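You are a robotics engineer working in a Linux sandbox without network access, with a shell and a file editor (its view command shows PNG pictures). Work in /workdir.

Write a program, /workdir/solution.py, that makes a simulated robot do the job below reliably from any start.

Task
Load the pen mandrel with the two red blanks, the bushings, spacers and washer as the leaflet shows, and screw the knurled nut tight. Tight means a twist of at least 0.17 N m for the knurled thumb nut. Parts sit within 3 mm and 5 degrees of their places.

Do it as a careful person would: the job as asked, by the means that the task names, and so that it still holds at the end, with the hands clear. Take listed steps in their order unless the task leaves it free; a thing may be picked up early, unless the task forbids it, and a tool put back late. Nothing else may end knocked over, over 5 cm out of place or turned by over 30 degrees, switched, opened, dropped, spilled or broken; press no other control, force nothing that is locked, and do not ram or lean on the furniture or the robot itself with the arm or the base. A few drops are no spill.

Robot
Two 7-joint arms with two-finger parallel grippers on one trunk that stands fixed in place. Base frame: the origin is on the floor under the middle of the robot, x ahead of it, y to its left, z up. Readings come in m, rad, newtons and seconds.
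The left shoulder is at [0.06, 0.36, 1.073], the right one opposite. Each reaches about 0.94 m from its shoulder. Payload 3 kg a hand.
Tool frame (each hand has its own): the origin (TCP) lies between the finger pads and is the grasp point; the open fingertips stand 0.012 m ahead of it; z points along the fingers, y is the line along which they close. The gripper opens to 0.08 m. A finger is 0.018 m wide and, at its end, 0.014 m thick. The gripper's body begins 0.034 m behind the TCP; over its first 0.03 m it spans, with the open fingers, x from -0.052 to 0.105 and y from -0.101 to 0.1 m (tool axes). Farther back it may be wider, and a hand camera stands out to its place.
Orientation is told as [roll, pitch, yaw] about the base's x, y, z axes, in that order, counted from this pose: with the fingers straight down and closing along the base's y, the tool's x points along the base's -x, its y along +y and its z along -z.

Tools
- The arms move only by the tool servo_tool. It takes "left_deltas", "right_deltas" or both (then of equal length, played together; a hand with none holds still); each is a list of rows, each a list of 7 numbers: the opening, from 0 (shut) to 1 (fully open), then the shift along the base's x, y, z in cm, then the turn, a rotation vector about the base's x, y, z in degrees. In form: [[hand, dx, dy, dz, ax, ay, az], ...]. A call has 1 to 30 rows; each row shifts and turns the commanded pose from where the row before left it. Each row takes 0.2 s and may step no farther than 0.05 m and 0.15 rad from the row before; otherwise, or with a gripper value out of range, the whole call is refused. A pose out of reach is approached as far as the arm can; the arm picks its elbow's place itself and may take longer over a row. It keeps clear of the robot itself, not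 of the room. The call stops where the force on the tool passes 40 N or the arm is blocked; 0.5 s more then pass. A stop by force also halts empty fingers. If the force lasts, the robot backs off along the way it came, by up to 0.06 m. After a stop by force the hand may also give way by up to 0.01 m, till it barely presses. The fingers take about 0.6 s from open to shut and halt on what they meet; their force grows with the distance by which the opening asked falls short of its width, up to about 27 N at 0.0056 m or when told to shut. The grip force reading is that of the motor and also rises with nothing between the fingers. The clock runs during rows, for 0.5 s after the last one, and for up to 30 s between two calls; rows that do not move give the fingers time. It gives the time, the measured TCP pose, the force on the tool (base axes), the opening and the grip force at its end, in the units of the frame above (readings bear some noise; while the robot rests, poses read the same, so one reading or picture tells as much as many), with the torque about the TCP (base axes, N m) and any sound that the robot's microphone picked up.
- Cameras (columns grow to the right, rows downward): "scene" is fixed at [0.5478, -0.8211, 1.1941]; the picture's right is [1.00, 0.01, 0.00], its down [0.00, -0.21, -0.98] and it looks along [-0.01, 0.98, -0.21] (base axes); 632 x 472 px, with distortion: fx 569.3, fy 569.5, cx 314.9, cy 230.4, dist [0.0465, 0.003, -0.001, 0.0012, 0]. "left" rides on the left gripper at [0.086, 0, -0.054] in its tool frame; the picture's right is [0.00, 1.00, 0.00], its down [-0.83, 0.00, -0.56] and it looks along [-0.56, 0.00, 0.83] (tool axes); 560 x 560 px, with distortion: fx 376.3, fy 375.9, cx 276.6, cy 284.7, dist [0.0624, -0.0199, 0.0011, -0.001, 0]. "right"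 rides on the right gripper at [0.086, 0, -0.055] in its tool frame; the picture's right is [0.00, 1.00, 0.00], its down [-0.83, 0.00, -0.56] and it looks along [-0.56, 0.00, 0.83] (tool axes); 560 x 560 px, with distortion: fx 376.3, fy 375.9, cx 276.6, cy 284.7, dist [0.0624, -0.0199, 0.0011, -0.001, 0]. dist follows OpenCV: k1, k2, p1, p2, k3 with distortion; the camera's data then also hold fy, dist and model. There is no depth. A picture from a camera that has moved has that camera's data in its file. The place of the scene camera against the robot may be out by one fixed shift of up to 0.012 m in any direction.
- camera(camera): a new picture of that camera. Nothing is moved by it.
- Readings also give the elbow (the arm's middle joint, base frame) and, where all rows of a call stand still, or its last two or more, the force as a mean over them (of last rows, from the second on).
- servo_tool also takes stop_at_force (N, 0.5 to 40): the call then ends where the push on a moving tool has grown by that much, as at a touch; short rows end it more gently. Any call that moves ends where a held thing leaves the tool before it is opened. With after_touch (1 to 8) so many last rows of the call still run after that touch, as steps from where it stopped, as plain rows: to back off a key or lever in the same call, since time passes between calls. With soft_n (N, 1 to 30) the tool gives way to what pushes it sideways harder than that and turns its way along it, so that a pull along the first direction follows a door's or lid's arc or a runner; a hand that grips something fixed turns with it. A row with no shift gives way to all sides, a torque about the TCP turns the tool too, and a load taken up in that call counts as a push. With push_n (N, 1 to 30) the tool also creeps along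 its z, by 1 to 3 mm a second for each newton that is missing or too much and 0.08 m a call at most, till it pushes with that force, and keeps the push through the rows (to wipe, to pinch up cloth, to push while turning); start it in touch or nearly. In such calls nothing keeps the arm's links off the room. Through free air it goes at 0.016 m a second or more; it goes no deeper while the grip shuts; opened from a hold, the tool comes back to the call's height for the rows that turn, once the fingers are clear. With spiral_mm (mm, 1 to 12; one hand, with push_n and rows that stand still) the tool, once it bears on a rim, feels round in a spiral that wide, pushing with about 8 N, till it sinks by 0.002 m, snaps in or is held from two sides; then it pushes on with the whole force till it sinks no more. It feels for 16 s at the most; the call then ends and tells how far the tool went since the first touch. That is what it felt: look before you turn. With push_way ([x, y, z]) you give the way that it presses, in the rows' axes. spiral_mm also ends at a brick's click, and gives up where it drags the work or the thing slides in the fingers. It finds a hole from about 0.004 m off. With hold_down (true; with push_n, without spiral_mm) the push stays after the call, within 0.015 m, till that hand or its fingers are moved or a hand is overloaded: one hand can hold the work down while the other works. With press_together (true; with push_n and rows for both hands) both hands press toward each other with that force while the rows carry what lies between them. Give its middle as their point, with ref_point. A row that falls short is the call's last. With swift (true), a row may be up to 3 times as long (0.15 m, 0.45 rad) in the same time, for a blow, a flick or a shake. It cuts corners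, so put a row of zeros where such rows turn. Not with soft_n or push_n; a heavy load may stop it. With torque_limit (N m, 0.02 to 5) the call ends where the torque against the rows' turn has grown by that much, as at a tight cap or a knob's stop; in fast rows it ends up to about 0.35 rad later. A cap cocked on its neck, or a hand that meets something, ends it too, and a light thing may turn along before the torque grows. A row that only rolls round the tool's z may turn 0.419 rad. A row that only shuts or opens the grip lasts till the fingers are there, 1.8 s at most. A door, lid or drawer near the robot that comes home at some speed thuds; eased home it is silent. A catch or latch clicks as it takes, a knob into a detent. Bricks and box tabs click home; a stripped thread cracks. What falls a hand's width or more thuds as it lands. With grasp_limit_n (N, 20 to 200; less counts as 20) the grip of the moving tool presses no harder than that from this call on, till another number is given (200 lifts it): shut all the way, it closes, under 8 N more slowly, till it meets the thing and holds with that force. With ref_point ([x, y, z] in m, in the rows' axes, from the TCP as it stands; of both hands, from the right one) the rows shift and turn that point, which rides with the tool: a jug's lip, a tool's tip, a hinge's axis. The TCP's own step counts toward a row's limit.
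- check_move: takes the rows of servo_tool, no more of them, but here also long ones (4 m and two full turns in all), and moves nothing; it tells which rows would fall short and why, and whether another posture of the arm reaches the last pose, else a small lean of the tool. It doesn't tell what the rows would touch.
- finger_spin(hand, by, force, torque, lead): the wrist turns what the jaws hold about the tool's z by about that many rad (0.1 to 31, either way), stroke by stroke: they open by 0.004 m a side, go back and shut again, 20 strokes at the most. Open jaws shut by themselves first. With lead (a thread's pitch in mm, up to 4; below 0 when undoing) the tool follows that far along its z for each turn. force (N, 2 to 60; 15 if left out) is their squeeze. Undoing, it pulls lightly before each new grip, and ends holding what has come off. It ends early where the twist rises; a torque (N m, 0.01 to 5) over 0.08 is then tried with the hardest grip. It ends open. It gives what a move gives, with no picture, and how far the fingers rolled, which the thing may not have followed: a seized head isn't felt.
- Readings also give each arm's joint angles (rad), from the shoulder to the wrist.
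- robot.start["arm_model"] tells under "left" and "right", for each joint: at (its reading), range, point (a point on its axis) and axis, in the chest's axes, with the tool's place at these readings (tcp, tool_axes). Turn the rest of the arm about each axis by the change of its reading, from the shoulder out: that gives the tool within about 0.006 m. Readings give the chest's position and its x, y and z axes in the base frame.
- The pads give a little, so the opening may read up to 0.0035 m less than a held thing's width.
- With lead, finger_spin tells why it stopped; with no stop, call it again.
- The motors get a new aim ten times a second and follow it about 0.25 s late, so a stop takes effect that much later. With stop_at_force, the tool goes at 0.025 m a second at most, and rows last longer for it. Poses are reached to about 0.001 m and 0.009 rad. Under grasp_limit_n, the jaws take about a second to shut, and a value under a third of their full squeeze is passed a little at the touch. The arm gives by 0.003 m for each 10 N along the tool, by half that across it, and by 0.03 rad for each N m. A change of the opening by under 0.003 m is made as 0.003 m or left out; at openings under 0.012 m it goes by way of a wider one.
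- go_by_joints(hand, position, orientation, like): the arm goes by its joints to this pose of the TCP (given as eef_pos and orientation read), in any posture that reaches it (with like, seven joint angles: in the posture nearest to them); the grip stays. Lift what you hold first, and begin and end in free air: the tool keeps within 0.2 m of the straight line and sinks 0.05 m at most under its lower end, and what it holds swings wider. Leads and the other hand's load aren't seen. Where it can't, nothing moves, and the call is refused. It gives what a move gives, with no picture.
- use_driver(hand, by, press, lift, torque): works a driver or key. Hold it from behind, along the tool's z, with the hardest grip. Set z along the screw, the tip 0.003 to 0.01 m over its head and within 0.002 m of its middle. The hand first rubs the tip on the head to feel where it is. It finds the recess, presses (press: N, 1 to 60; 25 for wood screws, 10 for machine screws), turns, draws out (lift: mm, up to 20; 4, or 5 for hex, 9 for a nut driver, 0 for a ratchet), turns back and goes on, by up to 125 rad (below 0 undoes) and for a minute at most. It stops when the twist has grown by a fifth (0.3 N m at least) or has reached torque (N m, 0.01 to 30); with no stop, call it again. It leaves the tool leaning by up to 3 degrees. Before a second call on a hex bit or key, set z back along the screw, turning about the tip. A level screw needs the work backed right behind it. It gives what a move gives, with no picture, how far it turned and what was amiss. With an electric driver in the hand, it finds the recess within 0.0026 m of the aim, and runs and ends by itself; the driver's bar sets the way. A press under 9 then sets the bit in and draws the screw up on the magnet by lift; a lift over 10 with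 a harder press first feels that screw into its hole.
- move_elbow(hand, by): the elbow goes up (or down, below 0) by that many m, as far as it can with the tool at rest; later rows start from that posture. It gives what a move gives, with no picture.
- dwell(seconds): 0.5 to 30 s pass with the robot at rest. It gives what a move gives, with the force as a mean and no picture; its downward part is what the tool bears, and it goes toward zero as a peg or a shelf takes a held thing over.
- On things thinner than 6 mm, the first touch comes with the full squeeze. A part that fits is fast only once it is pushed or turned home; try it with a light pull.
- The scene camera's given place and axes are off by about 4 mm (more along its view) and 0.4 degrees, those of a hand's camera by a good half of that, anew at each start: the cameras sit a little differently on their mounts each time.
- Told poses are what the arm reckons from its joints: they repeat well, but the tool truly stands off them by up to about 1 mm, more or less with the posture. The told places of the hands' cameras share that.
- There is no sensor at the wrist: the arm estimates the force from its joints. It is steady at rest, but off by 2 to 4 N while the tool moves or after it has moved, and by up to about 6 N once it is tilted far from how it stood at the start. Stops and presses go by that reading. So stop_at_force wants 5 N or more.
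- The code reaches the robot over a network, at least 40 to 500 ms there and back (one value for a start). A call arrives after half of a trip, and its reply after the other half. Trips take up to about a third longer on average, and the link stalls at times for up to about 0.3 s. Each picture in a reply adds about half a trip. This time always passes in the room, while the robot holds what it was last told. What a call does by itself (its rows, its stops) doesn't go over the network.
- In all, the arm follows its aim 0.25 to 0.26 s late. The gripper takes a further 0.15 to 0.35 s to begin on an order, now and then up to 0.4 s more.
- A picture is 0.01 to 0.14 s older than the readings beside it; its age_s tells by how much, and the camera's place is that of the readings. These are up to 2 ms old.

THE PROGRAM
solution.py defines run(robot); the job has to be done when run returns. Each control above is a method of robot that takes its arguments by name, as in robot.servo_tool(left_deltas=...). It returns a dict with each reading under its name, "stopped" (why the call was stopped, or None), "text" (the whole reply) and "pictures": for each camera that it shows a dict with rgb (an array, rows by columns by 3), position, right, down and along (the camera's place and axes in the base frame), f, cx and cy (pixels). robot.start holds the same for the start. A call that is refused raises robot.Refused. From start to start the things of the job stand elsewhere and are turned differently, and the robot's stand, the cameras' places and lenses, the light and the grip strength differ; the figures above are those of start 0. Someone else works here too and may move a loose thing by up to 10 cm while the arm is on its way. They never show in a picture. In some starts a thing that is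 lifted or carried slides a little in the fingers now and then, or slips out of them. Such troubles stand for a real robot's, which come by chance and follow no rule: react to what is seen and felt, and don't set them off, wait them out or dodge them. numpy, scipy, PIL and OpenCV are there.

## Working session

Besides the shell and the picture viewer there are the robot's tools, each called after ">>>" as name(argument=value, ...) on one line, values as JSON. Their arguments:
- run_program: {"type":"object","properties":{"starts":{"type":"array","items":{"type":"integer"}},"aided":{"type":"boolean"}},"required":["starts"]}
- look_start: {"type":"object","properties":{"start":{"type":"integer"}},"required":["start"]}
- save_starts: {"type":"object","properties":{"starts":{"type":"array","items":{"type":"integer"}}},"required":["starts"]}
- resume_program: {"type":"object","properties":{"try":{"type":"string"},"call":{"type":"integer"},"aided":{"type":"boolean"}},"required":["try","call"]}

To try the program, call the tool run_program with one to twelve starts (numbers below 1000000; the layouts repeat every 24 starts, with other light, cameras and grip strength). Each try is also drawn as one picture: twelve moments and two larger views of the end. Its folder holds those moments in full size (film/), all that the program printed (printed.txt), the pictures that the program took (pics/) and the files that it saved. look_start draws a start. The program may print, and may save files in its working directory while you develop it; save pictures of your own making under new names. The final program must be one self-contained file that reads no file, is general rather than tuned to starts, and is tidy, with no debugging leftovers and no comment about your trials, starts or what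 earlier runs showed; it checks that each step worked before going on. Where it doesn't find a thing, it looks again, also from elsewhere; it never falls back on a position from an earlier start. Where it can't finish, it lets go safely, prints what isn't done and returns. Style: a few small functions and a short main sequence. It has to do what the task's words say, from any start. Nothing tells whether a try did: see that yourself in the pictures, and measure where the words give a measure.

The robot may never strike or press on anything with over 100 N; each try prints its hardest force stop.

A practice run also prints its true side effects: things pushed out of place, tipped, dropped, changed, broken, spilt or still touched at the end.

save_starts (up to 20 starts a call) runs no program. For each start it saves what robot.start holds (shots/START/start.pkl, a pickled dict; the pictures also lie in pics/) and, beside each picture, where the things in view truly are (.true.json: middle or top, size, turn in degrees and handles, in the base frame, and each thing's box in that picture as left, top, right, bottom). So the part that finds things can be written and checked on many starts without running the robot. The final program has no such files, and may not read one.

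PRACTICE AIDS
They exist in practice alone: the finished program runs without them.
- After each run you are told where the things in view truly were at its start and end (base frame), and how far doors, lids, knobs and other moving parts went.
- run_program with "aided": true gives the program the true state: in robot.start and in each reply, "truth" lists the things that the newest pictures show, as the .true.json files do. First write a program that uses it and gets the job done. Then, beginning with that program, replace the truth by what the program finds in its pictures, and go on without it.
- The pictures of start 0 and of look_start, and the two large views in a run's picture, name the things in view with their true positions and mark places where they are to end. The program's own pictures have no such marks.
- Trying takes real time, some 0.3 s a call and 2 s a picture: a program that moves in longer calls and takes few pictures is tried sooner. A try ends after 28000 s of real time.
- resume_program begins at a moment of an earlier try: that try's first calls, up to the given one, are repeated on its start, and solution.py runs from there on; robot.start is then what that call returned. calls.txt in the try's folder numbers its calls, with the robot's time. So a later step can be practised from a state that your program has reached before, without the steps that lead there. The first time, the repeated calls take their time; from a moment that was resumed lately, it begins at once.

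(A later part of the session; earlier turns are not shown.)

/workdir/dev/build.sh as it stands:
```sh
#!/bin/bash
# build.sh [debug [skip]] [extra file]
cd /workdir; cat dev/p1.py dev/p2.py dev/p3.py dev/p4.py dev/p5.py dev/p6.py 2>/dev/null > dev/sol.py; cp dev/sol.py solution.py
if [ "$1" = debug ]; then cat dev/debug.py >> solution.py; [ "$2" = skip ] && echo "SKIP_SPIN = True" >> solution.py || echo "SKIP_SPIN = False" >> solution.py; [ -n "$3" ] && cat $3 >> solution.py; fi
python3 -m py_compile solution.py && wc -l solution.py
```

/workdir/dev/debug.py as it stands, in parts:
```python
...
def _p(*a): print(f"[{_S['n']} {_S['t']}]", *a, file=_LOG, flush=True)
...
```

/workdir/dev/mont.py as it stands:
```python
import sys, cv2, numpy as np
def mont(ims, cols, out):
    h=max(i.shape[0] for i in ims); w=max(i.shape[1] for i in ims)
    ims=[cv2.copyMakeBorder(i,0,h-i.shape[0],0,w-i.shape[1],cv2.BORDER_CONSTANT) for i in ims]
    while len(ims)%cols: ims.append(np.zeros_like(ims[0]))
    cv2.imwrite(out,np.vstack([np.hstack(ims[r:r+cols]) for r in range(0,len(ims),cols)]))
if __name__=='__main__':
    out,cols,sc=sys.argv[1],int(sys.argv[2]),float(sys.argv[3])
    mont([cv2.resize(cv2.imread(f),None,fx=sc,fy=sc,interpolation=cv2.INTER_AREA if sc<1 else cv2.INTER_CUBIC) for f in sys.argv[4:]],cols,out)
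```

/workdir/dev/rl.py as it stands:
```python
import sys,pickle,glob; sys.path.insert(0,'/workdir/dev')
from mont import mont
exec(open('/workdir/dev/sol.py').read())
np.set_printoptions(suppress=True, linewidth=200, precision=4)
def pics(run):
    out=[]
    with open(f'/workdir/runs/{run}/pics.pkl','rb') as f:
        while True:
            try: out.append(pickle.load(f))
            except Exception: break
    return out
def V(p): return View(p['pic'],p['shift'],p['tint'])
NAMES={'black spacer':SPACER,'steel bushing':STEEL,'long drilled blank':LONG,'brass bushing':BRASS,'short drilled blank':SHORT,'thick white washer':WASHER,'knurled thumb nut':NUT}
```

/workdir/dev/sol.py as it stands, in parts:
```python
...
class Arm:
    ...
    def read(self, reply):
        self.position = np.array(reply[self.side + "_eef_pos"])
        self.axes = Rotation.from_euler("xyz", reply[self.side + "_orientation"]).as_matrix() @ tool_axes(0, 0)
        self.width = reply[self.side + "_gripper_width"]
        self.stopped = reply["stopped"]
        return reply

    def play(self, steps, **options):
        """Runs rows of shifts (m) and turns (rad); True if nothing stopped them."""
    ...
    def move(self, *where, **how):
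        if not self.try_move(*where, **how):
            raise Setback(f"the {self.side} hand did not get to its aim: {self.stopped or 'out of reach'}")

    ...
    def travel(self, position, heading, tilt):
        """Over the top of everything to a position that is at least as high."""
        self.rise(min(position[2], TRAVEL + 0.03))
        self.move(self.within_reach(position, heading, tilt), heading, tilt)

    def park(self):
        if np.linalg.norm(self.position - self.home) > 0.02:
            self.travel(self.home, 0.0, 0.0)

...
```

```bash
cd /workdir && for i in 5 9 10; do echo == $i; grep -E "> pick|TRUE held|left the tool|heard|  pick =" runs/009_start$i/dbg.txt | grep -v SETBACK | cut -c1-150; done
```

```text
== 5
[38 63.9] > pick (<black spacer [ 0.7024 -0.0286  0.807 ] 0.0 lean 0> <right h70 t0 m10.2>)
[48 94.3]   pick = [ 0.0001 -0.      0.0074]
[49 94.3]    TRUE held black spacer [ 2.  -0.1  7.5] tilt 0 w 0.0125
[52 99.1]    TRUE held black spacer [ 2.  -0.2  7.1] tilt 1 w 0.0125
[54 101.4]    TRUE held black spacer [ 1.  -0.5  7.3] tilt 0 w 0.0125
[57 104.7]    TRUE held black spacer [ 1.5 -0.3  7.3] tilt 0 w 0.0125
[60 112.2]    heard thud
[62 114.1] > pick (<steel bushing [0.4766 0.1058 0.806 ] 0.0 lean 0> <right h120 t0 m9.7>)
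[71 133.0]   pick = [-0.0004 -0.      0.0075]
[72 133.0]    TRUE held steel bushing [ 0.4 -0.   7.6] tilt 0 w 0.0117
[75 137.7]    TRUE held steel bushing [0.4 0.  8. ] tilt 0 w 0.0117
[77 141.4]    TRUE held steel bushing [-0.  -0.1  8.2] tilt 0 w 0.0117
[80 144.6]    TRUE held steel bushing [ 0.4 -0.2  7.9] tilt 0 w 0.0117
[83 151.8]    heard thud
[85 153.7] > pick (<long blank [ 0.5727 -0.0466  0.826 ] 27.6 lean 0> <right h28 t0 m9.9>)
[94 169.5]   pick = [0.0001 0.     0.0179]
[95 169.5]    TRUE held long drilled blank [ 1.2  0.5 18. ] tilt 0 w 0.0199
[98 173.9]    TRUE held long drilled blank [ 0.9  0.2 18.1] tilt 0 w 0.0199
[101 177.3]    TRUE held long drilled blank [ 1.1  0.1 17.6] tilt 0 w 0.0199
[104 180.5]    TRUE held long drilled blank [ 1.   0.5 17.9] tilt 0 w 0.0199
[109 191.4] > pick (<brass bushing [ 0.6548 -0.0644  0.806 ] 0.0 lean 0> <right h30 t0 m10.8>)
[118 208.8]   pick = [-0.0002  0.      0.0075]
[119 208.8]    TRUE held brass bushing [ 0.5 -0.3  7.5] tilt 0 w 0.0148
[122 213.4]    TRUE held brass bushing [ 1.1 -0.1  8.1] tilt 0 w 0.0148
[124 215.7]    TRUE held brass bushing [0.2 0.1 8.1] tilt 0 w 0.0148
[127 218.9]    TRUE held brass bushing [ 0.9 -0.5  7.5] tilt 0 w 0.0148
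[132 228.2] > pick (<short blank [0.4767 0.1757 0.819 ] -33.8 lean 0> <right h56 t0 m10.1>)
[141 244.7]   pick = [-0.0001  0.      0.0115]
[142 244.7]    TRUE held short drilled blank [ 2.1 -0.  10.7] tilt 0 w 0.0199
[145 249.3]    TRUE held short drilled blank [ 1.1  0.  10.7] tilt 1 w 0.0199
[148 252.5]    TRUE held short drilled blank [ 1.4  0.4 10.1] tilt 1 w 0.0199
[151 255.8]    TRUE held short drilled blank [ 1.3  0.1 10.9] tilt 0 w 0.0199
[156 265.7] > pick (<steel bushing [ 0.5278 -0.01    0.806 ] 0.0 lean 0> <right h40 t0 m10.9>)
[165 282.9]   pick = [ 0.     -0.      0.0073]
[166 282.9]    TRUE held steel bushing [0.7 0.  7.4] tilt 0 w 0.0121
[169 287.5]    TRUE held steel bushing [1.2 0.1 8. ] tilt 1 w 0.0121
[171 289.4]    TRUE held steel bushing [1.1 0.2 7.9] tilt 0 w 0.0121
[174 292.6]    TRUE held steel bushing [ 0.6 -0.2  7.1] tilt 0 w 0.0121
[179 301.3] > pick (<black spacer [0.6582 0.0143 0.807 ] 0.0 lean 0> <left h-80 t-20 m-2.9>)
[190 329.0]   pick = [-0.0026  0.      0.0084]
[196 348.6] > pick (<black spacer [ 0.652 -0.05   0.807] -80.0 lean 0> <right h30 t0 m7.9>)
[208 379.3]   pick = [ 0.0004 -0.      0.0064]
[209 379.3]    TRUE held black spacer [ 1.9 -0.3  6.5] tilt 0 w 0.0133
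[210 381.0]    move right False [ 0.6527 -0.0481  0.8731] err [-0.8 -0.3 -0.4] [-0.4, 0.0, -1.3] stopped in row 4 (right hand): the held thing left th
[232 415.9] > pick (<black spacer [ 0.6406 -0.0372  0.807 ] 0.0 lean 0> <right h60 t10 m7.1>)
[242 443.8]   pick = [0.0016 0.     0.0081]
[246 452.0]    heard thud
[246 452.0]    move right False [ 0.6521 -0.0495  1.0091] err [  0.    0.3 183.8] [-0.3, -0.2, 0.1] stopped in row 2 (right hand): the held thing left
[247 453.6]    heard thud, thud
[287 520.5] > pick (<white washer [ 0.7902 -0.1161  0.8045] 0.0 lean 0> <right h20 t0 m9.0>)
[297 546.8]   pick = [-0.0006  0.      0.009 ]
[298 546.8]    TRUE held thick white washer [1.2 0.2 8.7] tilt 0 w 0.0172
[301 551.4]    TRUE held thick white washer [ 0.7 -0.1  9.7] tilt 0 w 0.0172
[303 554.5]    TRUE held thick white washer [ 0.7 -0.3  9. ] tilt 0 w 0.0172
[306 557.6]    TRUE held thick white washer [ 1.  -0.5  9.2] tilt 0 w 0.0172
[311 565.9] > pick (<thumb nut [ 0.7177 -0.0727  0.808 ] 0.0 lean 0> <right h20 t0 m10.7>)
[320 583.7]   pick = [-0.0003 -0.      0.0063]
[321 583.7]    TRUE held knurled thumb nut [ 0.7 -0.3  6.3] tilt 0 w 0.0242
[322 586.0]    move right False [ 0.7178 -0.07    0.8742] err [ 0.2 -0.5 -0.1] [0.9, -0.7, -0.3] stopped in row 5 (right hand): the held thing left th
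[344 620.0] > pick (<thumb nut [ 0.7174 -0.0724  0.808 ] 0.0 lean 0> <left h-10 t0 m9.3>)
[353 642.0]   pick = [-0.0003  0.      0.0062]
[354 642.0]    TRUE held knurled thumb nut [0.7 0.1 4.8] tilt 0 w 0.0238
[357 646.8]    TRUE held knurled thumb nut [0.2 0.7 4.5] tilt 1 w 0.0238
[359 649.3]    TRUE held knurled thumb nut [0.7 0.3 5.6] tilt 1 w 0.0238
[362 652.7]    TRUE held knurled thumb nut [0.5 0.2 4.8] tilt 0 w 0.0238
== 9
[38 56.0] > pick (<black spacer [ 0.4554 -0.0096  0.807 ] 0.0 lean 0> <right h40 t0 m11.1>)
[48 84.7]   pick = [0.0004 0.     0.0071]
[49 84.7]    TRUE held black spacer [2.6 0.5 7.1] tilt 0 w 0.0125
[52 88.9]    TRUE held black spacer [ 2.6 -0.1  7.4] tilt 0 w 0.0125
[54 90.4]    TRUE held black spacer [1.4 0.  7.4] tilt 1 w 0.0125
[57 93.0]    TRUE held black spacer [2.8 0.3 6.8] tilt 1 w 0.0125
[60 99.8]    heard thud
[62 101.2] > pick (<steel bushing [0.4319 0.2882 0.806 ] 0.0 lean 0> <left h0 t0 m9.9>)
[73 124.3]   pick = [ 0.0003 -0.      0.0079]
[74 124.3]    TRUE held steel bushing [ 1.4 -0.3  7.9] tilt 0 w 0.0113
[77 128.3]    TRUE held steel bushing [ 1.  -0.4  8.1] tilt 0 w 0.0113
[78 130.4]    heard thud
[78 130.4]    move left False [0.517  0.0713 1.0514] err [-13.5  36.5  -1. ] [0.3, -1.0, -1.4] stopped in row 7 (left hand): the held thing left the t
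[99 162.3] > pick (<steel bushing [0.5153 0.1334 0.806 ] 0.0 lean 0> <left h40 t0 m7.0>)
[108 187.9]   pick = [-0.0002  0.      0.0076]
[109 187.9]    TRUE held steel bushing [1.2 0.2 7.7] tilt 90 w 0.0112
[112 191.9]    TRUE held steel bushing [1.2 0.2 8.9] tilt 90 w 0.0111
[114 195.6]    TRUE held steel bushing [ 0.6 -0.5  9.3] tilt 90 w 0.0111
[117 198.2]    TRUE held steel bushing [ 0.9 -0.4  8.9] tilt 90 w 0.0111
[122 204.3] > pick (<long blank [0.3709 0.184  0.826 ] 12.8 lean 0> <left h13 t0 m10.1>)
[131 219.3]   pick = [ 0.0004 -0.      0.0175]
[132 219.3]    TRUE held long drilled blank [ 2.  -0.8 17.4] tilt 1 w 0.02
[135 223.1]    TRUE held long drilled blank [ 1.9 -0.2 17.8] tilt 1 w 0.02
[138 226.9]    TRUE held long drilled blank [ 1.2 -0.7 16.8] tilt 1 w 0.02
[144 237.3]    heard thud, thud, thud, thud
[201 339.3] > pick (<brass bushing [ 0.668  -0.1764  0.806 ] 0.0 lean 0> <right h20 t0 m9.4>)
[211 369.9]   pick = [-0.0009 -0.      0.0085]
[212 369.9]    TRUE held brass bushing [ 0.1 -0.1  8.5] tilt 0 w 0.0146
[215 374.1]    TRUE held brass bushing [0.6 0.3 8.8] tilt 0 w 0.0146
[217 376.6]    TRUE held brass bushing [0.6 0.7 8.1] tilt 0 w 0.0146
[220 379.2]    TRUE held brass bushing [0.7 0.1 8.1] tilt 0 w 0.0146
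[223 385.6]    heard thud
[225 387.0] > pick (<short blank [0.423  0.1318 0.819 ] -7.2 lean 0> <right h83 t0 m10.1>)
[234 402.0]   pick = [-0.0007 -0.      0.0111]
[235 402.0]    TRUE held short drilled blank [ 1.5 -0.3 11.2] tilt 0 w 0.02
[238 406.2]    TRUE held short drilled blank [ 1.6  0.3 11.1] tilt 0 w 0.02
[241 409.4]    TRUE held short drilled blank [ 1.1  0.3 11.1] tilt 0 w 0.02
[244 412.2]    TRUE held short drilled blank [ 1.  -0.1 11.7] tilt 0 w 0.02
[247 420.2]    heard thud
[249 421.6] > pick (<steel bushing [0.3748 0.247  0.806 ] 0.0 lean 0> <left h-20 t0 m10.0>)
[260 444.8]   pick = [-0.0002 -0.      0.0084]
[261 444.8]    TRUE held steel bushing [ 1.1 -0.2  8.4] tilt 0 w 0.012
[264 449.0]    TRUE held steel bushing [ 1.1 -0.6  8.8] tilt 0 w 0.012
[266 451.4]    TRUE held steel bushing [ 0.3 -0.1  8.1] tilt 0 w 0.012
[269 454.2]    TRUE held steel bushing [ 1.2 -0.2  8. ] tilt 0 w 0.012
[274 462.0] > pick (<black spacer [ 0.7176 -0.2214  0.807 ] 0.0 lean 0> <right h10 t0 m9.4>)
[285 485.7]   pick = [-0.0002 -0.      0.0068]
[286 485.7]    TRUE held black spacer [1.8 0.4 6.9] tilt 0 w 0.0125
[289 489.7]    TRUE held black spacer [2.1 0.3 7.2] tilt 1 w 0.0125
[291 492.5]    TRUE held black spacer [ 2.  -0.4  7.2] tilt 0 w 0.0123
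[294 495.3]    TRUE held black spacer [ 1.6 -0.2  7.5] tilt 0 w 0.0123
[299 503.6] > pick (<white washer [0.4214 0.0548 0.8045] 0.0 lean 0> <right h40 t0 m10.8>)
[308 519.0]   pick = [-0.     -0.      0.0094]
[309 519.0]    TRUE held thick white washer [ 2.  -0.3  8.9] tilt 0 w 0.0169
[312 523.0]    TRUE held thick white washer [ 1.9 -0.1  9.4] tilt 0 w 0.0169
[314 524.6]    TRUE held thick white washer [2.1 0.9 9.5] tilt 0 w 0.0169
[317 527.2]    TRUE held thick white washer [2.1 0.4 9.9] tilt 0 w 0.0169
[322 534.2] > pick (<thumb nut [ 0.6792 -0.1174  0.808 ] 0.0 lean 0> <right h20 t0 m10.7>)
[331 550.3]   pick = [ 0.0003 -0.      0.0065]
[332 550.3]    TRUE held knurled thumb nut [ 1.8 -0.2  6.3] tilt 0 w 0.0237
[333 552.0]    move right False [ 0.6802 -0.1156  0.8748] err [0.5 0.6 0.5] [0.2, -0.7, 0.8] stopped in row 5 (right hand): the held thing left the to
[355 582.1] > pick (<thumb nut [ 0.6793 -0.1171  0.808 ] 0.0 lean 0> <left h-40 t0 m9.4>)
[364 603.6]   pick = [-0.0005 -0.      0.0055]
[365 603.6]    TRUE held knurled thumb nut [ 1.4 -0.2  5.4] tilt 0 w 0.0237
[368 607.6]    TRUE held knurled thumb nut [ 0.3 -0.5  5. ] tilt 0 w 0.0237
[370 609.8]    TRUE held knurled thumb nut [0.6 0.1 5.4] tilt 0 w 0.0237
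[373 612.4]    TRUE held knurled thumb nut [0.4 0.1 5.1] tilt 0 w 0.0237
== 10
[38 72.3] > pick (<black spacer [ 0.6547 -0.2255  0.807 ] 0.0 lean 0> <right h10 t0 m10.9>)
[48 108.1]   pick = [-0.0002 -0.      0.0065]
[49 108.1]    TRUE held black spacer [1.2 0.2 6.6] tilt 0 w 0.0129
[52 113.3]    TRUE held black spacer [ 1.1 -0.   6.5] tilt 0 w 0.0129
[54 116.1]    TRUE held black spacer [1.5 0.3 6.5] tilt 0 w 0.0129
[57 119.9]    TRUE held black spacer [1.  0.6 7.1] tilt 0 w 0.0129
[60 127.5]    heard thud
[62 129.7] > pick (<steel bushing [0.3771 0.0894 0.806 ] 0.0 lean 0> <right h50 t0 m10.5>)
[71 149.8]   pick = [-0.0004 -0.      0.0074]
[72 149.8]    TRUE held steel bushing [-0.2 -0.   7.4] tilt 0 w 0.0121
[75 154.9]    TRUE held steel bushing [-0.1  0.2  7.9] tilt 0 w 0.0121
[77 158.2]    TRUE held steel bushing [0.3 0.7 7.5] tilt 0 w 0.0121
[80 161.9]    TRUE held steel bushing [0.3 0.  7.8] tilt 0 w 0.0121
[83 169.7]    heard thud
[85 172.0] > pick (<long blank [ 0.504  -0.0277  0.826 ] 4.9 lean 0> <right h5 t0 m4.6>)
[94 190.2]   pick = [-0.      0.      0.0175]
[95 190.2]    TRUE held long drilled blank [ 1.3  0.1 17.7] tilt 0 w 0.02
[98 195.1]    TRUE held long drilled blank [ 1.2 -0.1 17.4] tilt 0 w 0.02
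[101 199.7]    TRUE held long drilled blank [ 0.5 -0.3 18.2] tilt 0 w 0.02
[104 203.6]    TRUE held long drilled blank [ 0.8  0.  17.4] tilt 0 w 0.02
[107 213.4]    heard thud
[109 215.7] > pick (<brass bushing [ 0.7375 -0.2297  0.806 ] 0.0 lean 0> <right h10 t0 m10.7>)
[118 236.6]   pick = [-0.0006 -0.      0.008 ]
[119 236.6]    TRUE held brass bushing [0.6 0.2 8. ] tilt 0 w 0.0147
[122 241.7]    TRUE held brass bushing [0.3 0.2 8.5] tilt 0 w 0.0147
[124 244.8]    TRUE held brass bushing [0.1 0.3 8.4] tilt 0 w 0.0147
[127 248.7]    TRUE held brass bushing [0.  0.4 7.4] tilt 0 w 0.0147
[132 258.8] > pick (<short blank [ 0.5712 -0.1801  0.819 ] 2.9 lean 0> <right h93 t0 m9.7>)
[141 277.5]   pick = [-0.     -0.      0.0113]
[142 277.5]    TRUE held short drilled blank [ 1.  -0.4  9.9] tilt 0 w 0.02
[145 282.6]    TRUE held short drilled blank [ 0.7  0.4 10.6] tilt 0 w 0.02
[148 287.2]    TRUE held short drilled blank [ 0.8 -0.1 10.2] tilt 0 w 0.02
[151 291.1]    TRUE held short drilled blank [0.3 0.1 9.9] tilt 0 w 0.02
[156 302.0] > pick (<steel bushing [ 0.5158 -0.1401  0.806 ] 0.0 lean 0> <right h30 t0 m10.9>)
[165 320.8]   pick = [ 0.0003 -0.      0.0077]
[166 320.8]    TRUE held steel bushing [ 1.  -0.   7.7] tilt 0 w 0.0121
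[169 325.9]    TRUE held steel bushing [0.9 0.4 8.5] tilt 0 w 0.0121
[171 328.1]    TRUE held steel bushing [ 1.  -0.1  7.9] tilt 0 w 0.0121
[174 332.1]    TRUE held steel bushing [1.2 0.4 7.8] tilt 1 w 0.0121
[179 342.0] > pick (<black spacer [ 0.8353 -0.2741  0.807 ] 0.0 lean 0> <right h40 t0 m9.8>)
[188 362.0]   pick = [-0.0001 -0.      0.0069]
[189 362.0]    TRUE held black spacer [1.4 0.2 7.1] tilt 0 w 0.0131
[192 367.4]    TRUE held black spacer [ 1.3 -0.4  7.1] tilt 0 w 0.0131
[194 371.0]    TRUE held black spacer [ 1.5 -0.1  7.3] tilt 0 w 0.0131
[197 374.8]    TRUE held black spacer [1.1 0.1 7.5] tilt 0 w 0.0131
[202 385.1] > pick (<white washer [ 0.4512 -0.068   0.8045] 0.0 lean 0> <right h40 t0 m10.9>)
[211 404.0]   pick = [-0.0007 -0.      0.0089]
[212 404.0]    TRUE held thick white washer [1.3 0.3 8.7] tilt 0 w 0.017
[215 409.2]    TRUE held thick white washer [ 0.5 -0.3  9.4] tilt 0 w 0.017
[217 411.8]    TRUE held thick white washer [ 0.4 -0.   8.1] tilt 0 w 0.017
[220 415.5]    TRUE held thick white washer [ 0.8 -0.4  9.1] tilt 0 w 0.017
[225 425.0] > pick (<thumb nut [ 0.6743 -0.1616  0.808 ] 0.0 lean 0> <right h100 t20 m3.3>)
[234 445.6]   pick = [0.0034 0.     0.0073]
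[235 447.6]    move right False [ 0.6762 -0.1598  0.8768] err [ 0.4 -0.1  0.6] [0.8, -0.8, 1.9] stopped in row 5 (right hand): the held thing left the
[257 486.9] > pick (<thumb nut [ 0.643  -0.1667  0.808 ] 0.0 lean 180> <right h-20 t10 m-0.1>)
[267 515.4]   pick = [0.0019 0.     0.0073]
[273 536.0] > pick (<thumb nut [ 0.652 -0.218  0.808] -20.0 lean 0> <right h10 t0 m11.9>)
[284 560.1]   pick = [-0.0003  0.      0.0056]
[285 560.1]    TRUE held knurled thumb nut [-2.3  0.4  5.5] tilt 180 w 0.0237
[288 565.2]    TRUE held knurled thumb nut [-1.9 -0.1  5.9] tilt 180 w 0.0237
[290 568.2]    TRUE held knurled thumb nut [-1.8 -0.   4.5] tilt 179 w 0.0237
[293 572.0]    TRUE held thick white washer [-0.2  1.  35.5] tilt 0 w 0.0237
[293 572.0]    TRUE held knurled thumb nut [-2.3  0.3  5.5] tilt 179 w 0.0237
[296 581.9]    heard thud
```

```bash
cd /workdir
grep -vE "move (right|left) True|TRUE|fit_part|SETBACK" runs/009_start1/dbg.txt | cut -c1-190 | sed -n '24,62p'
```

```text
[125 238.2]   pick = [0.0005 0.     0.0175]
[126 238.2] > thread (left long blank [0.0005 0.     0.0175])
[137 257.3]   thread = None
[138 258.8]    heard thud
[140 260.7] > pick (<brass bushing [0.434  0.2602 0.806 ] 0.0 lean 0> <left h-10 t0 m10.7>)
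[149 278.6]   pick = [0.0004 0.     0.0078]
[150 278.6] > thread (left brass bushing [0.0004 0.     0.0078])
[160 294.7]   thread = None
[163 298.1] > pick (<short blank [0.4317 0.1281 0.819 ] 21.0 lean 0> <left h21 t0 m10.1>)
[172 315.9]   pick = [-0.0004 -0.      0.011 ]
[173 315.9] > thread (left short blank [-0.0004 -0.      0.011 ])
[184 335.1]   thread = None
[208 374.5]   find_parts = ((0.898 <thumb nut [ 0.7409 -0.1803  0.808 ] 0.0 lean 0>) (0.907 <white washer [0.5943 0.0186 0.8045] 0.0 lean 0>) (0.731 <black spacer [0.6251 0.0377 0.807 ] 0.0 
[208 374.5]   find_parts = ()
[208 374.5] > pick (<steel bushing [0.298  0.2835 0.806 ] 0.0 lean 0> <left h-20 t0 m10.5>)
[213 389.9]     left hand out of reach, approached as far as the arm can row 1 (row 1: joint 2, 4 at its end (1 is at the shoulder); short by 0.028 m and 0.017 rad)
[213 389.9]    move left False [0.2997 0.2826 0.9141] err [ 1.6 -0.4 55.3] [-1.3, -0.9, -1.2] 
[235 426.8]   find_parts = ((0.881 <thumb nut [ 0.7408 -0.1802  0.808 ] 0.0 lean 0>) (0.909 <white washer [0.5943 0.0186 0.8045] 0.0 lean 0>) (0.719 <black spacer [0.6259 0.0369 0.807 ] 0.0 
[235 426.8]   find_parts = ()
[235 426.8] > pick (<steel bushing [0.2977 0.2834 0.806 ] 0.0 lean 0> <left h-20 t0 m10.5>)
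[240 442.5]     left hand out of reach, approached as far as the arm can row 1 (row 1: joint 2, 4 at its end (1 is at the shoulder); short by 0.027 m and 0.017 rad)
[240 442.5]    move left False [0.2992 0.2827 0.9133] err [ 1.3 -0.2 54.5] [-0.9, -1.6, 1.0] 
[262 480.4]   find_parts = ((0.927 <thumb nut [ 0.7409 -0.1795  0.808 ] 0.0 lean 0>) (0.957 <white washer [0.5945 0.0186 0.8045] 0.0 lean 0>) (0.759 <black spacer [0.625  0.0379 0.807 ] 0.0 
[262 480.4]   find_parts = ()
[262 480.4] > shift (<black spacer [0.625  0.0379 0.807 ] 0.0 lean 0>)
[262 480.4]   plan_shift = (<left h20 t-20 m2.9> [ 0.652 -0.002] 0.349)
[262 480.4] > pick (<black spacer [0.625  0.0379 0.807 ] 0.0 lean 0> <left h20 t-20 m2.9>)
[271 504.9]   pick = [-0.0032 -0.      0.0084]
[277 524.7]   shift = None
[277 524.7] > pick (<black spacer [ 0.652 -0.002  0.807] 20.0 lean 0> <right h30 t0 m5.4>)
[287 552.5]    move right False [ 0.6562 -0.0035  0.8408] err [ 4.2 -1.2 27. ] [0.1, -0.5, 0.8] stopped in row 2 (right hand): the arm was blocked (forearm on something outside); the command
[309 586.5]   find_parts = ((0.910 <thumb nut [ 0.7411 -0.18    0.808 ] 0.0 lean 0>) (0.956 <white washer [0.5941 0.0191 0.8045] 0.0 lean 0>) (0.765 <black spacer [ 0.6523 -0.0012  0.807 ] 0
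[309 586.5]   find_parts = ()
[309 586.5] > pick (<black spacer [ 0.6523 -0.0012  0.807 ] 0.0 lean 0> <right h30 t0 m4.8>)
[317 612.6]    move right False [ 0.6557 -0.0047  0.8383] err [ 3.3 -2.5 24.5] [0.8, -0.5, 0.8] stopped in row 2 (right hand): the arm was blocked (forearm on something outside); the command
[339 646.6]   find_parts = ((0.846 <thumb nut [ 0.7409 -0.1806  0.808 ] 0.0 lean 0>) (0.928 <white washer [0.5946 0.0182 0.8045] 0.0 lean 0>) (0.807 <black spacer [ 0.6537 -0.0035  0.807 ] 0
[339 646.6]   find_parts = ()
[339 646.6] > pick (<black spacer [ 0.6537 -0.0035  0.807 ] 0.0 lean 0> <right h30 t0 m7.2>)
[347 672.1]    move right False [ 0.6537 -0.0041  0.8387] err [ 1.2 -1.9 24.9] [-1.0, 0.7, 0.2] stopped in row 2 (right hand): the arm was blocked; the commanded pose is now the measured one
```

View /workdir/runs/009_start1/film.png

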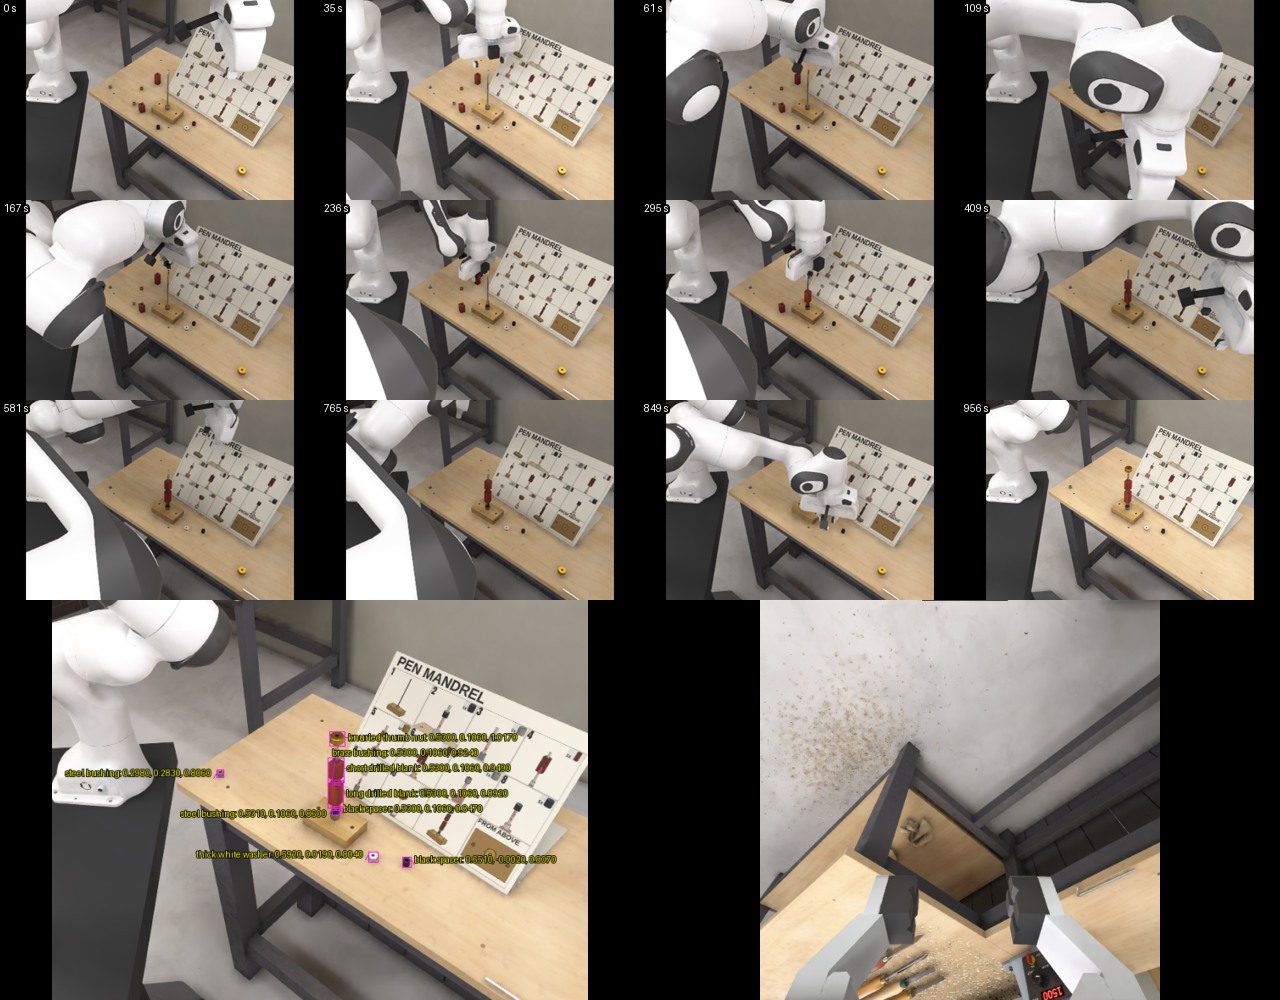

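```bash
cd /workdir && head -c 600 runs/009_start1/calls.txt; cat > dev/x1.py <<'EOF'

def run(robot):
    log=[]
    arm=Arm(robot,'right'); left=Arm(robot,'left')
    def rd(tag):
        r=robot.dwell(seconds=0.5); q=r['right_joint angles']; log.append((tag,q,r['right_eef_pos'],r['right_orientation'],r['right_elbow']))
        _p(tag,r['time_s'],q,r['right_eef_pos'],r['right_orientation'])
    left.park(); rd('start')
    arm.park(); rd('park')
    arm.travel(np.array([0.6,0.03,1.06]),0.8,0); rd('shaft')
    arm.travel(np.array([0.36,0.2,1.06]),1.5,0); rd('left')
    arm.travel(np.array([0.7,-0.2,1.06]),0.3,0); rd('A')
    arm.move(np.array([0.7,-0.2,0.86])); rd('A down')
    arm.move(np.array([0.7,-0.2,1.06])); rd('A up')
    for q1,q3 in ((0.245,0),(-0.2,0.6),(0.7,-0.6)):
        r=arm.read(robot.go_by_joints(hand='right',position=[0.7,-0.2,1.06],orientation=[0,0,0.3],like=[q1,0.5,q3,1.6,0,1.0,0])); rd(f'gbj {q1} {q3}')
        if q3==0: _p(r['text'])
        for z in (0.96,0.86):
            arm.move(np.array([0.7,-0.2,z])); rd('  down')
        arm.play([np.zeros(6)]*15); rd('  still')
        arm.move(np.array([0.7,-0.2,1.06])); rd('  up')
        arm.move(arm.position,1.8); rd('  turn')
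        arm.move(arm.position,0.3); rd('  back')
    r=arm.read(robot.go_by_joints(hand='right',position=[0.6,0.03,1.1],orientation=[0,0,2.8],like=[0.6,0.5,0,1.6,0,1.0,-2])); rd('far')
    _pk.dump((robot.start['arm_model'],log),open('log.pkl','wb'))
EOF
dev/build.sh debug skip dev/x1.py
```

```text
1 3.2 s servo_tool
2 5.6 s servo_tool
3 5.8 s camera
4 8.3 s servo_tool
5 8.5 s camera
6 10.9 s servo_tool
7 11.1 s camera
8 13.6 s servo_tool
9 13.8 s camera
10 17.1 s servo_tool
11 21.3 s servo_tool
12 21.5 s camera
13 24.0 s servo_tool
14 24.2 s camera
15 26.4 s servo_tool
16 26.7 s camera
17 29.3 s servo_tool
18 29.5 s camera
19 34.8 s servo_tool
20 36.0 s servo_tool
21 36.2 s camera
22 38.4 s servo_tool
23 38.7 s camera
24 40.9 s servo_tool
25 41.1 s camera
26 43.4 s servo_tool
27 43.6 s camera
28 45.5 s servo_tool
29 49.6 s servo_tool
30 54.9 s servo_tool
31 56.1 s servo_tool
32 56.3 s c954 solution.py
```

>>> run_program(starts=[1], aided=true)

```text
start 1: the program ran to its end; ended at 117 s after 58 calls; force stops 0; side effects: none; picture: runs/010_start1/film.png
truly, at the start (base frame, m): black spacer middle [0.487, 0.032, 0.807], turned 89.0 degrees; steel bushing middle [0.4, 0.169, 0.806], turned -15.0 degrees; long drilled blank middle [0.507, 0.294, 0.826], turned -46.0 degrees; brass bushing middle [0.434, 0.259, 0.806], turned -65.0 degrees; short drilled blank middle [0.431, 0.128, 0.819], turned -159.0 degrees; steel bushing middle [0.298, 0.283, 0.806], turned 149.0 degrees; black spacer middle [0.624, 0.037, 0.807], turned -80.0 degrees; thick white washer middle [0.592, 0.019, 0.804], turned 22.0 degrees; knurled thumb nut middle [0.739, -0.178, 0.808], turned 135.0 degrees
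truly, at the end (base frame, m): black spacer middle [0.487, 0.032, 0.807], turned 89.0 degrees; steel bushing middle [0.4, 0.169, 0.806], turned -15.0 degrees; long drilled blank middle [0.507, 0.294, 0.826], turned -46.0 degrees; brass bushing middle [0.434, 0.259, 0.806], turned -65.0 degrees; short drilled blank middle [0.431, 0.128, 0.819], turned -159.0 degrees; steel bushing middle [0.298, 0.283, 0.806], turned 149.0 degrees; black spacer middle [0.624, 0.037, 0.807], turned -80.0 degrees; thick white washer middle [0.592, 0.019, 0.804], turned 22.0 degrees; knurled thumb nut middle [0.739, -0.178, 0.808], turned 135.0 degrees; mandrel leaflet middle [0.76, 0.143, 0.923], turned -50.0 degrees
truly, parts that move: start button slides from 0 (shut) to 4 (open) mm: -0 at the start, -0 to -0 on the way, -0 at the end; stop button slides from 0 (shut) to 4 (open) mm: -0 at the start, -0 to -0 on the way, -0 at the end; direction switch turns from 0 (shut) to 80 (open) degrees: 0 at the start, 0 to 0 on the way, 0 at the end; speed dial turns from 0 (shut) to 270 (open) degrees: 60 at the start, 60 to 60 on the way, 60 at the end; main switch turns from 0 (shut) to 90 (open) degrees: 90 at the start, 90 to 90 on the way, 90 at the end
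```

```bash
cd /workdir && cut -c1-200 $(ls -d runs/*_start1 | tail -1)/dbg.txt
```

```text
[0 0] start 4.5 [0.218, 0.072, 0.098, 1.492, -0.007, 1.578, 0.314] [0.6089, -0.1844, 1.2602] [0.0, 0.0, 0.0]
[0 0] park 9.6 [-0.152, -0.579, -0.457, 2.34, -0.251, 1.339, -0.483] [0.3601, -0.6207, 1.1603] [0.0, 0.0, 0.0]
[0 0] shaft 16.0 [0.463, 0.375, 0.195, 1.592, -0.08, 1.183, -0.122] [0.5989, 0.0301, 1.0611] [-0.001, 0.0, 0.796]
[0 0] left 19.9 [0.686, 0.295, 0.44, 1.738, -0.14, 1.136, -0.339] [0.3604, 0.1993, 1.0606] [-0.003, -0.002, 1.504]
[0 0] A 25.1 [0.218, 0.351, 0.03, 1.623, -0.003, 1.162, -0.049] [0.7009, -0.1997, 1.0602] [0.007, -0.005, 0.295]
[0 0] A down 28.5 [0.251, 0.6, -0.003, 1.775, 0.002, 0.77, -0.059] [0.6999, -0.1992, 0.861] [-0.002, 0.002, 0.306]
[0 0] A up 31.8 [0.246, 0.349, 0.0, 1.625, -0.002, 1.166, -0.051] [0.6998, -0.2001, 1.0596] [-0.002, 0.0, 0.297]
[0 0] gbj 0.245 0 34.0 [0.246, 0.349, 0.0, 1.625, -0.002, 1.166, -0.051] [0.6998, -0.2001, 1.0597] [-0.002, 0.0, 0.297]
[0 0] time_s: 32.7
left_eef_pos: [0.3601, 0.6196, 1.1594]
left_orientation: [0.0, 0.0, 0.002]
left_wrist_force: [-0.4, -1.0, 0.3]
left_ft_torque: [0.03, 0.02, -0.14]
left_gripper_width: 0.0799
left_grasp_force: 0.1
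left_joint angles: [-0.216, -0.565, -0.405, 2.347, -0.22, 1.328, -0.51]
left_elbow: [-0.0501, 0.369, 1.3801]
right_eef_pos: [0.6998, -0.2001, 1.0596]
right_orientation: [-0.002, 0.0, 0.297]
right_wrist_force: [-0.6, -0.6, 0.7]
right_ft_torque: [-0.07, 0.05, 0.04]
right_gripper_width: 0.0799
right_grasp_force: 0.1
right_joint angles: [0.246, 0.349, 0.0, 1.625, -0.002, 1.166, -0.051]
right_elbow: [0.2399, -0.3151, 1.342]
chest position: [-0.0, 0.0, 1.073]
chest axes: [[1.0, 0.0, 0.0], [0.0, 1.0, 0.0], [0.0, 0.0, 1.0]]
[0 0]   down 36.8 [0.241, 0.447, 0.003, 1.742, -0.003, 0.953, -0.058] [0.7003, -0.2, 0.9606] [-0.002, 0.0, 0.305]
[0 0]   down 39.5 [0.239, 0.602, 0.005, 1.773, -0.003, 0.77, -0.051] [0.7002, -0.2, 0.8593] [0.002, 0.004, 0.297]
[0 0]   still 44.4 [0.239, 0.604, 0.005, 1.773, -0.003, 0.77, -0.051] [0.7002, -0.2, 0.8593] [0.002, 0.004, 0.297]
[0 0]   up 47.8 [0.236, 0.347, 0.012, 1.628, -0.005, 1.162, -0.047] [0.6997, -0.2002, 1.0601] [-0.002, -0.003, 0.297]
[0 0]   turn 52.8 [0.077, 0.361, 0.199, 1.613, -0.077, 1.182, -1.511] [0.7003, -0.1999, 1.0605] [0.007, 0.0, 1.803]
[0 0]   back 57.7 [0.223, 0.351, 0.026, 1.623, -0.009, 1.169, -0.049] [0.6997, -0.1995, 1.0601] [0.002, 0.0, 0.3]
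[0 0] gbj -0.2 0.6 60.6 [-0.152, 0.386, 0.469, 1.62, -0.187, 1.18, 0.058] [0.6997, -0.1995, 1.06] [-0.002, 0.0, 0.3]
[0 0]   down 63.4 [-0.129, 0.485, 0.429, 1.738, -0.239, 0.97, 0.091] [0.7002, -0.2004, 0.9601] [-0.002, -0.002, 0.3]
[0 0]   down 66.1 [-0.089, 0.639, 0.37, 1.772, -0.302, 0.791, 0.129] [0.6994, -0.2002, 0.8594] [0.004, 0.0, 0.3]
[0 0]   still 71.1 [-0.089, 0.639, 0.37, 1.772, -0.302, 0.791, 0.129] [0.6994, -0.2002, 0.8594] [0.004, 0.0, 0.3]
[0 0]   up 74.4 [-0.15, 0.387, 0.466, 1.616, -0.18, 1.182, 0.054] [0.7001, -0.1995, 1.0602] [0.005, 0.0, 0.3]
[0 0]   turn 79.4 [-0.3, 0.422, 0.651, 1.618, -0.272, 1.189, -1.389] [0.7003, -0.1997, 1.0602] [-0.005, 0.0, 1.799]
[0 0]   back 84.3 [-0.143, 0.386, 0.457, 1.62, -0.178, 1.176, 0.056] [0.7005, -0.1996, 1.0597] [0.002, -0.002, 0.297]
[0 0] gbj 0.7 -0.6 87.9 [0.618, 0.384, -0.44, 1.616, 0.171, 1.183, -0.155] [0.6997, -0.1999, 1.06] [-0.002, 0.002, 0.297]
[0 0]   down 90.7 [0.59, 0.482, -0.396, 1.735, 0.216, 0.97, -0.194] [0.7003, -0.2004, 0.9596] [-0.002, 0.002, 0.305]
[0 0]   down 93.5 [0.576, 0.634, -0.367, 1.775, 0.312, 0.784, -0.246] [0.7002, -0.1995, 0.8606] [0.003, -0.005, 0.298]
[0 0]   still 98.5 [0.576, 0.634, -0.367, 1.775, 0.312, 0.784, -0.246] [0.7002, -0.1995, 0.8606] [0.003, -0.005, 0.3]
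[0 0]   up 101.8 [0.599, 0.379, -0.417, 1.62, 0.164, 1.18, -0.155] [0.6999, -0.2002, 1.0593] [0.0, 0.001, 0.3]
[0 0]   turn 106.8 [0.447, 0.36, -0.236, 1.623, 0.086, 1.173, -1.609] [0.6995, -0.2003, 1.0593] [0.001, 0.003, 1.801]
[0 0]   back 111.7 [0.618, 0.377, -0.436, 1.628, 0.168, 1.168, -0.157] [0.6998, -0.2, 1.0597] [-0.002, -0.007, 0.3]
[0 0] far 116.5 [0.586, 0.356, 0.047, 1.51, -0.019, 1.279, -2.161] [0.6001, 0.0303, 1.1001] [0.003, 0.0, 2.798]
```

```bash
cd /workdir
awk -F'[][ ]' '$2>=101 && $2<=110' runs/009_start5/dbg.txt | cut -c1-170; echo; awk -F'[][ ]' '$2>=116 && $2<=122' runs/009_start9/dbg.txt | cut -c1-170; echo; awk -F'[][ ]' '$2>=292 && $2<=298' runs/009_start10/dbg.txt | cut -c1-170; echo; for i in 1 3 5 6 7 8 9 10; do grep -B2 "thread = " runs/009_start$i/dbg.txt | grep False | cut -c1-110 | sed "s/^/$i /"; done
```

```text
[101 177.3]    TRUE held long drilled blank [ 1.1  0.1 17.6] tilt 0 w 0.0199
[102 179.2]    move right True [0.5662 0.0708 1.0704] err [0.  0.1 0.4] [-0.1, -0.7, -0.6] 
[103 180.5]    move right True [0.566  0.0704 1.0639] err [-0.2 -0.3 -0.1] [-0.6, -0.4, 0.7] 
[104 180.5]    TRUE held long drilled blank [ 1.   0.5 17.9] tilt 0 w 0.0199
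[105 183.1]    move right True [0.5663 0.0709 1.0562] err [0.1 0.2 0.2] [0.8, -0.1, -0.6] 
[106 188.2]    move right True [0.5666 0.0718 0.9953] err [ 0.3  0.9 -0.7] [0.7, -1.1, 0.4] 
[106 188.2]   thread = None
[109 191.4]    move right True [0.5664 0.0711 1.0515] err [-0.2 -0.7  0.5] [0.0, -1.4, -0.2] 
[109 191.4] > pick (<brass bushing [ 0.6548 -0.0644  0.806 ] 0.0 lean 0> <right h30 t0 m10.8>)

[116 198.2]    move left True [0.5299 0.0356 1.0339] err [-0.3  0.4 -0.2] [-0.9, -0.7, -1.7] 
[117 198.2]    TRUE held steel bushing [ 0.9 -0.4  8.9] tilt 90 w 0.0111
[118 200.2]    move left True [0.5303 0.0346 1.0299] err [ 0.1 -0.6  3.8] [-2.7, 0.3, 6.5] 
[119 201.7]    move left False [0.5304 0.0342 1.0298] err [ 0.1 -0.4 33.8] [0.4, -0.3, -1.4] stopped in row 5 (left hand): the force on the tool changed by as much as was
[119 201.7]   thread = None
[122 204.3]    move left True [0.5306 0.0343 1.0506] err [ 0.2  0.1 -0.4] [-0.4, -0.4, -1.5] 
[122 204.3] > pick (<long blank [0.3709 0.184  0.826 ] 12.8 lean 0> <left h13 t0 m10.1>)

[292 572.0]    move right True [ 0.5666 -0.0708  1.0335] err [ 0.2 -0.  -0.3] [-0.5, -0.6, 1.9] 
[293 572.0]    TRUE held thick white washer [-0.2  1.  35.5] tilt 0 w 0.0237
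[293 572.0]    TRUE held knurled thumb nut [-2.3  0.3  5.5] tilt 179 w 0.0237
[294 574.8]    move right True [ 0.567  -0.0706  1.0286] err [0.6 0.2 2.8] [-1.2, -2.6, 7.0] 
[295 576.7]    move right False [ 0.567  -0.0704  1.0282] err [0.  0.2 7.4] [-0.2, -1.2, 1.4] stopped in row 5 (right hand): the force on the tool changed by as much as w
[295 576.7]   thread = None
[296 581.9]    heard thud
[296 581.9]    spin [0.566, -0.071, 1.0281] [-0.002, -0.002, 0.491] 0.297 None

5 [364 657.5]    move left False [0.566  0.0702 1.0217] err [ 0.7 -0.7 -0.3] [-1.4, 0.3, 0.1] stopped in row 7 (
7 [106 176.1]    move right False [0.5305 0.1055 1.0421] err [ 0.2 -0.2 46.1] [0.1, -0.2, -0.2] stopped in row 9
9 [119 201.7]    move left False [0.5304 0.0342 1.0298] err [ 0.1 -0.4 33.8] [0.4, -0.3, -1.4] stopped in row 5 
9 [375 616.0]    move left False [0.5307 0.0352 1.0225] err [ 0.2 -0.1  1.5] [0.8, -2.1, -1.1] stopped in row 5 
10 [295 576.7]    move right False [ 0.567  -0.0704  1.0282] err [0.  0.2 7.4] [-0.2, -1.2, 1.4] stopped in row 5
```

```bash
cd /workdir && python3 - <<'EOF'
exec(open('dev/rl.py').read())
for run in sorted(glob.glob('runs/00[89]_*')):
    P=pics(run[5:]); out={}
    for p in P:
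        for t in p['truth'] or []:
            if 'blank' in t['name'] and t['centre'][2]>0.87:
                o=out.setdefault(t['name'][:4],[]); e=(t['centre'][2]<1.0 and t['centre'][2],t['yaw'])
                if not o or o[-1][1]!=e: o.append((p['n'],e))
    print(run[5:], {k:[(n,*e) for n,e in v][-4:] for k,v in out.items()})
P=pics('009_start5')
ims=[cv2.resize(V(p).rgb[100:520,70:490],(400,400))[...,::-1] for p in P if p['n'] in (104,108,124)]
mont(ims,3,'tmp/a.png')
EOF
```

```text
008_start0 {'long': [(126, False, -134.0), (130, 0.892, -148.0)], 'shor': [(167, False, 45.0), (171, 0.949, 46.0)]}
008_start1 {}
008_start4 {'long': [(99, False, 135.0), (103, 0.892, 134.0)], 'shor': [(141, False, -135.0), (145, 0.949, -132.0)]}
009_start1 {'long': [(129, False, -46.0), (132, False, -45.0), (139, 0.892, -43.0)], 'shor': [(176, False, -159.0), (179, False, 136.0), (182, False, 135.0), (186, 0.949, 136.0)]}
009_start10 {'long': [(98, False, -85.0), (101, False, -45.0), (108, 0.892, -46.0), (155, 0.892, -47.0)], 'shor': [(145, False, -176.0), (148, False, 136.0), (151, False, 135.0), (155, 0.949, 135.0)]}
009_start3 {'long': [(90, False, 180.0), (93, False, -180.0), (97, 0.892, 177.0), (140, 0.892, 178.0)], 'shor': [(154, False, 75.0), (157, False, 1.0), (164, 0.949, 0.0)]}
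009_start5 {'long': [(98, False, 117.0), (101, False, 135.0), (108, 0.892, -177.0), (155, 0.892, -179.0)], 'shor': [(145, False, -30.0), (148, False, -45.0), (155, 0.949, -46.0)]}
009_start6 {'long': [(100, False, 10.0), (103, False, -44.0), (106, False, -45.0), (110, 0.892, -46.0)], 'shor': [(149, False, -171.0), (152, False, -135.0), (159, 0.949, -132.0)]}
009_start7 {'long': [(98, False, -99.0), (101, False, -135.0), (108, 0.892, -135.0)], 'shor': [(147, False, -143.0), (150, False, 135.0), (157, 0.949, 136.0)]}
009_start8 {'long': [(100, False, -170.0), (103, False, 135.0), (110, 0.892, 135.0)], 'shor': [(149, False, -139.0), (152, False, -136.0), (155, False, -135.0), (159, 0.949, -138.0)]}
009_start9 {'long': [(135, False, -78.0), (138, False, -134.0)], 'shor': [(238, False, 82.0), (241, False, 46.0), (248, 0.885, 47.0), (273, 0.885, 46.0)]}
```

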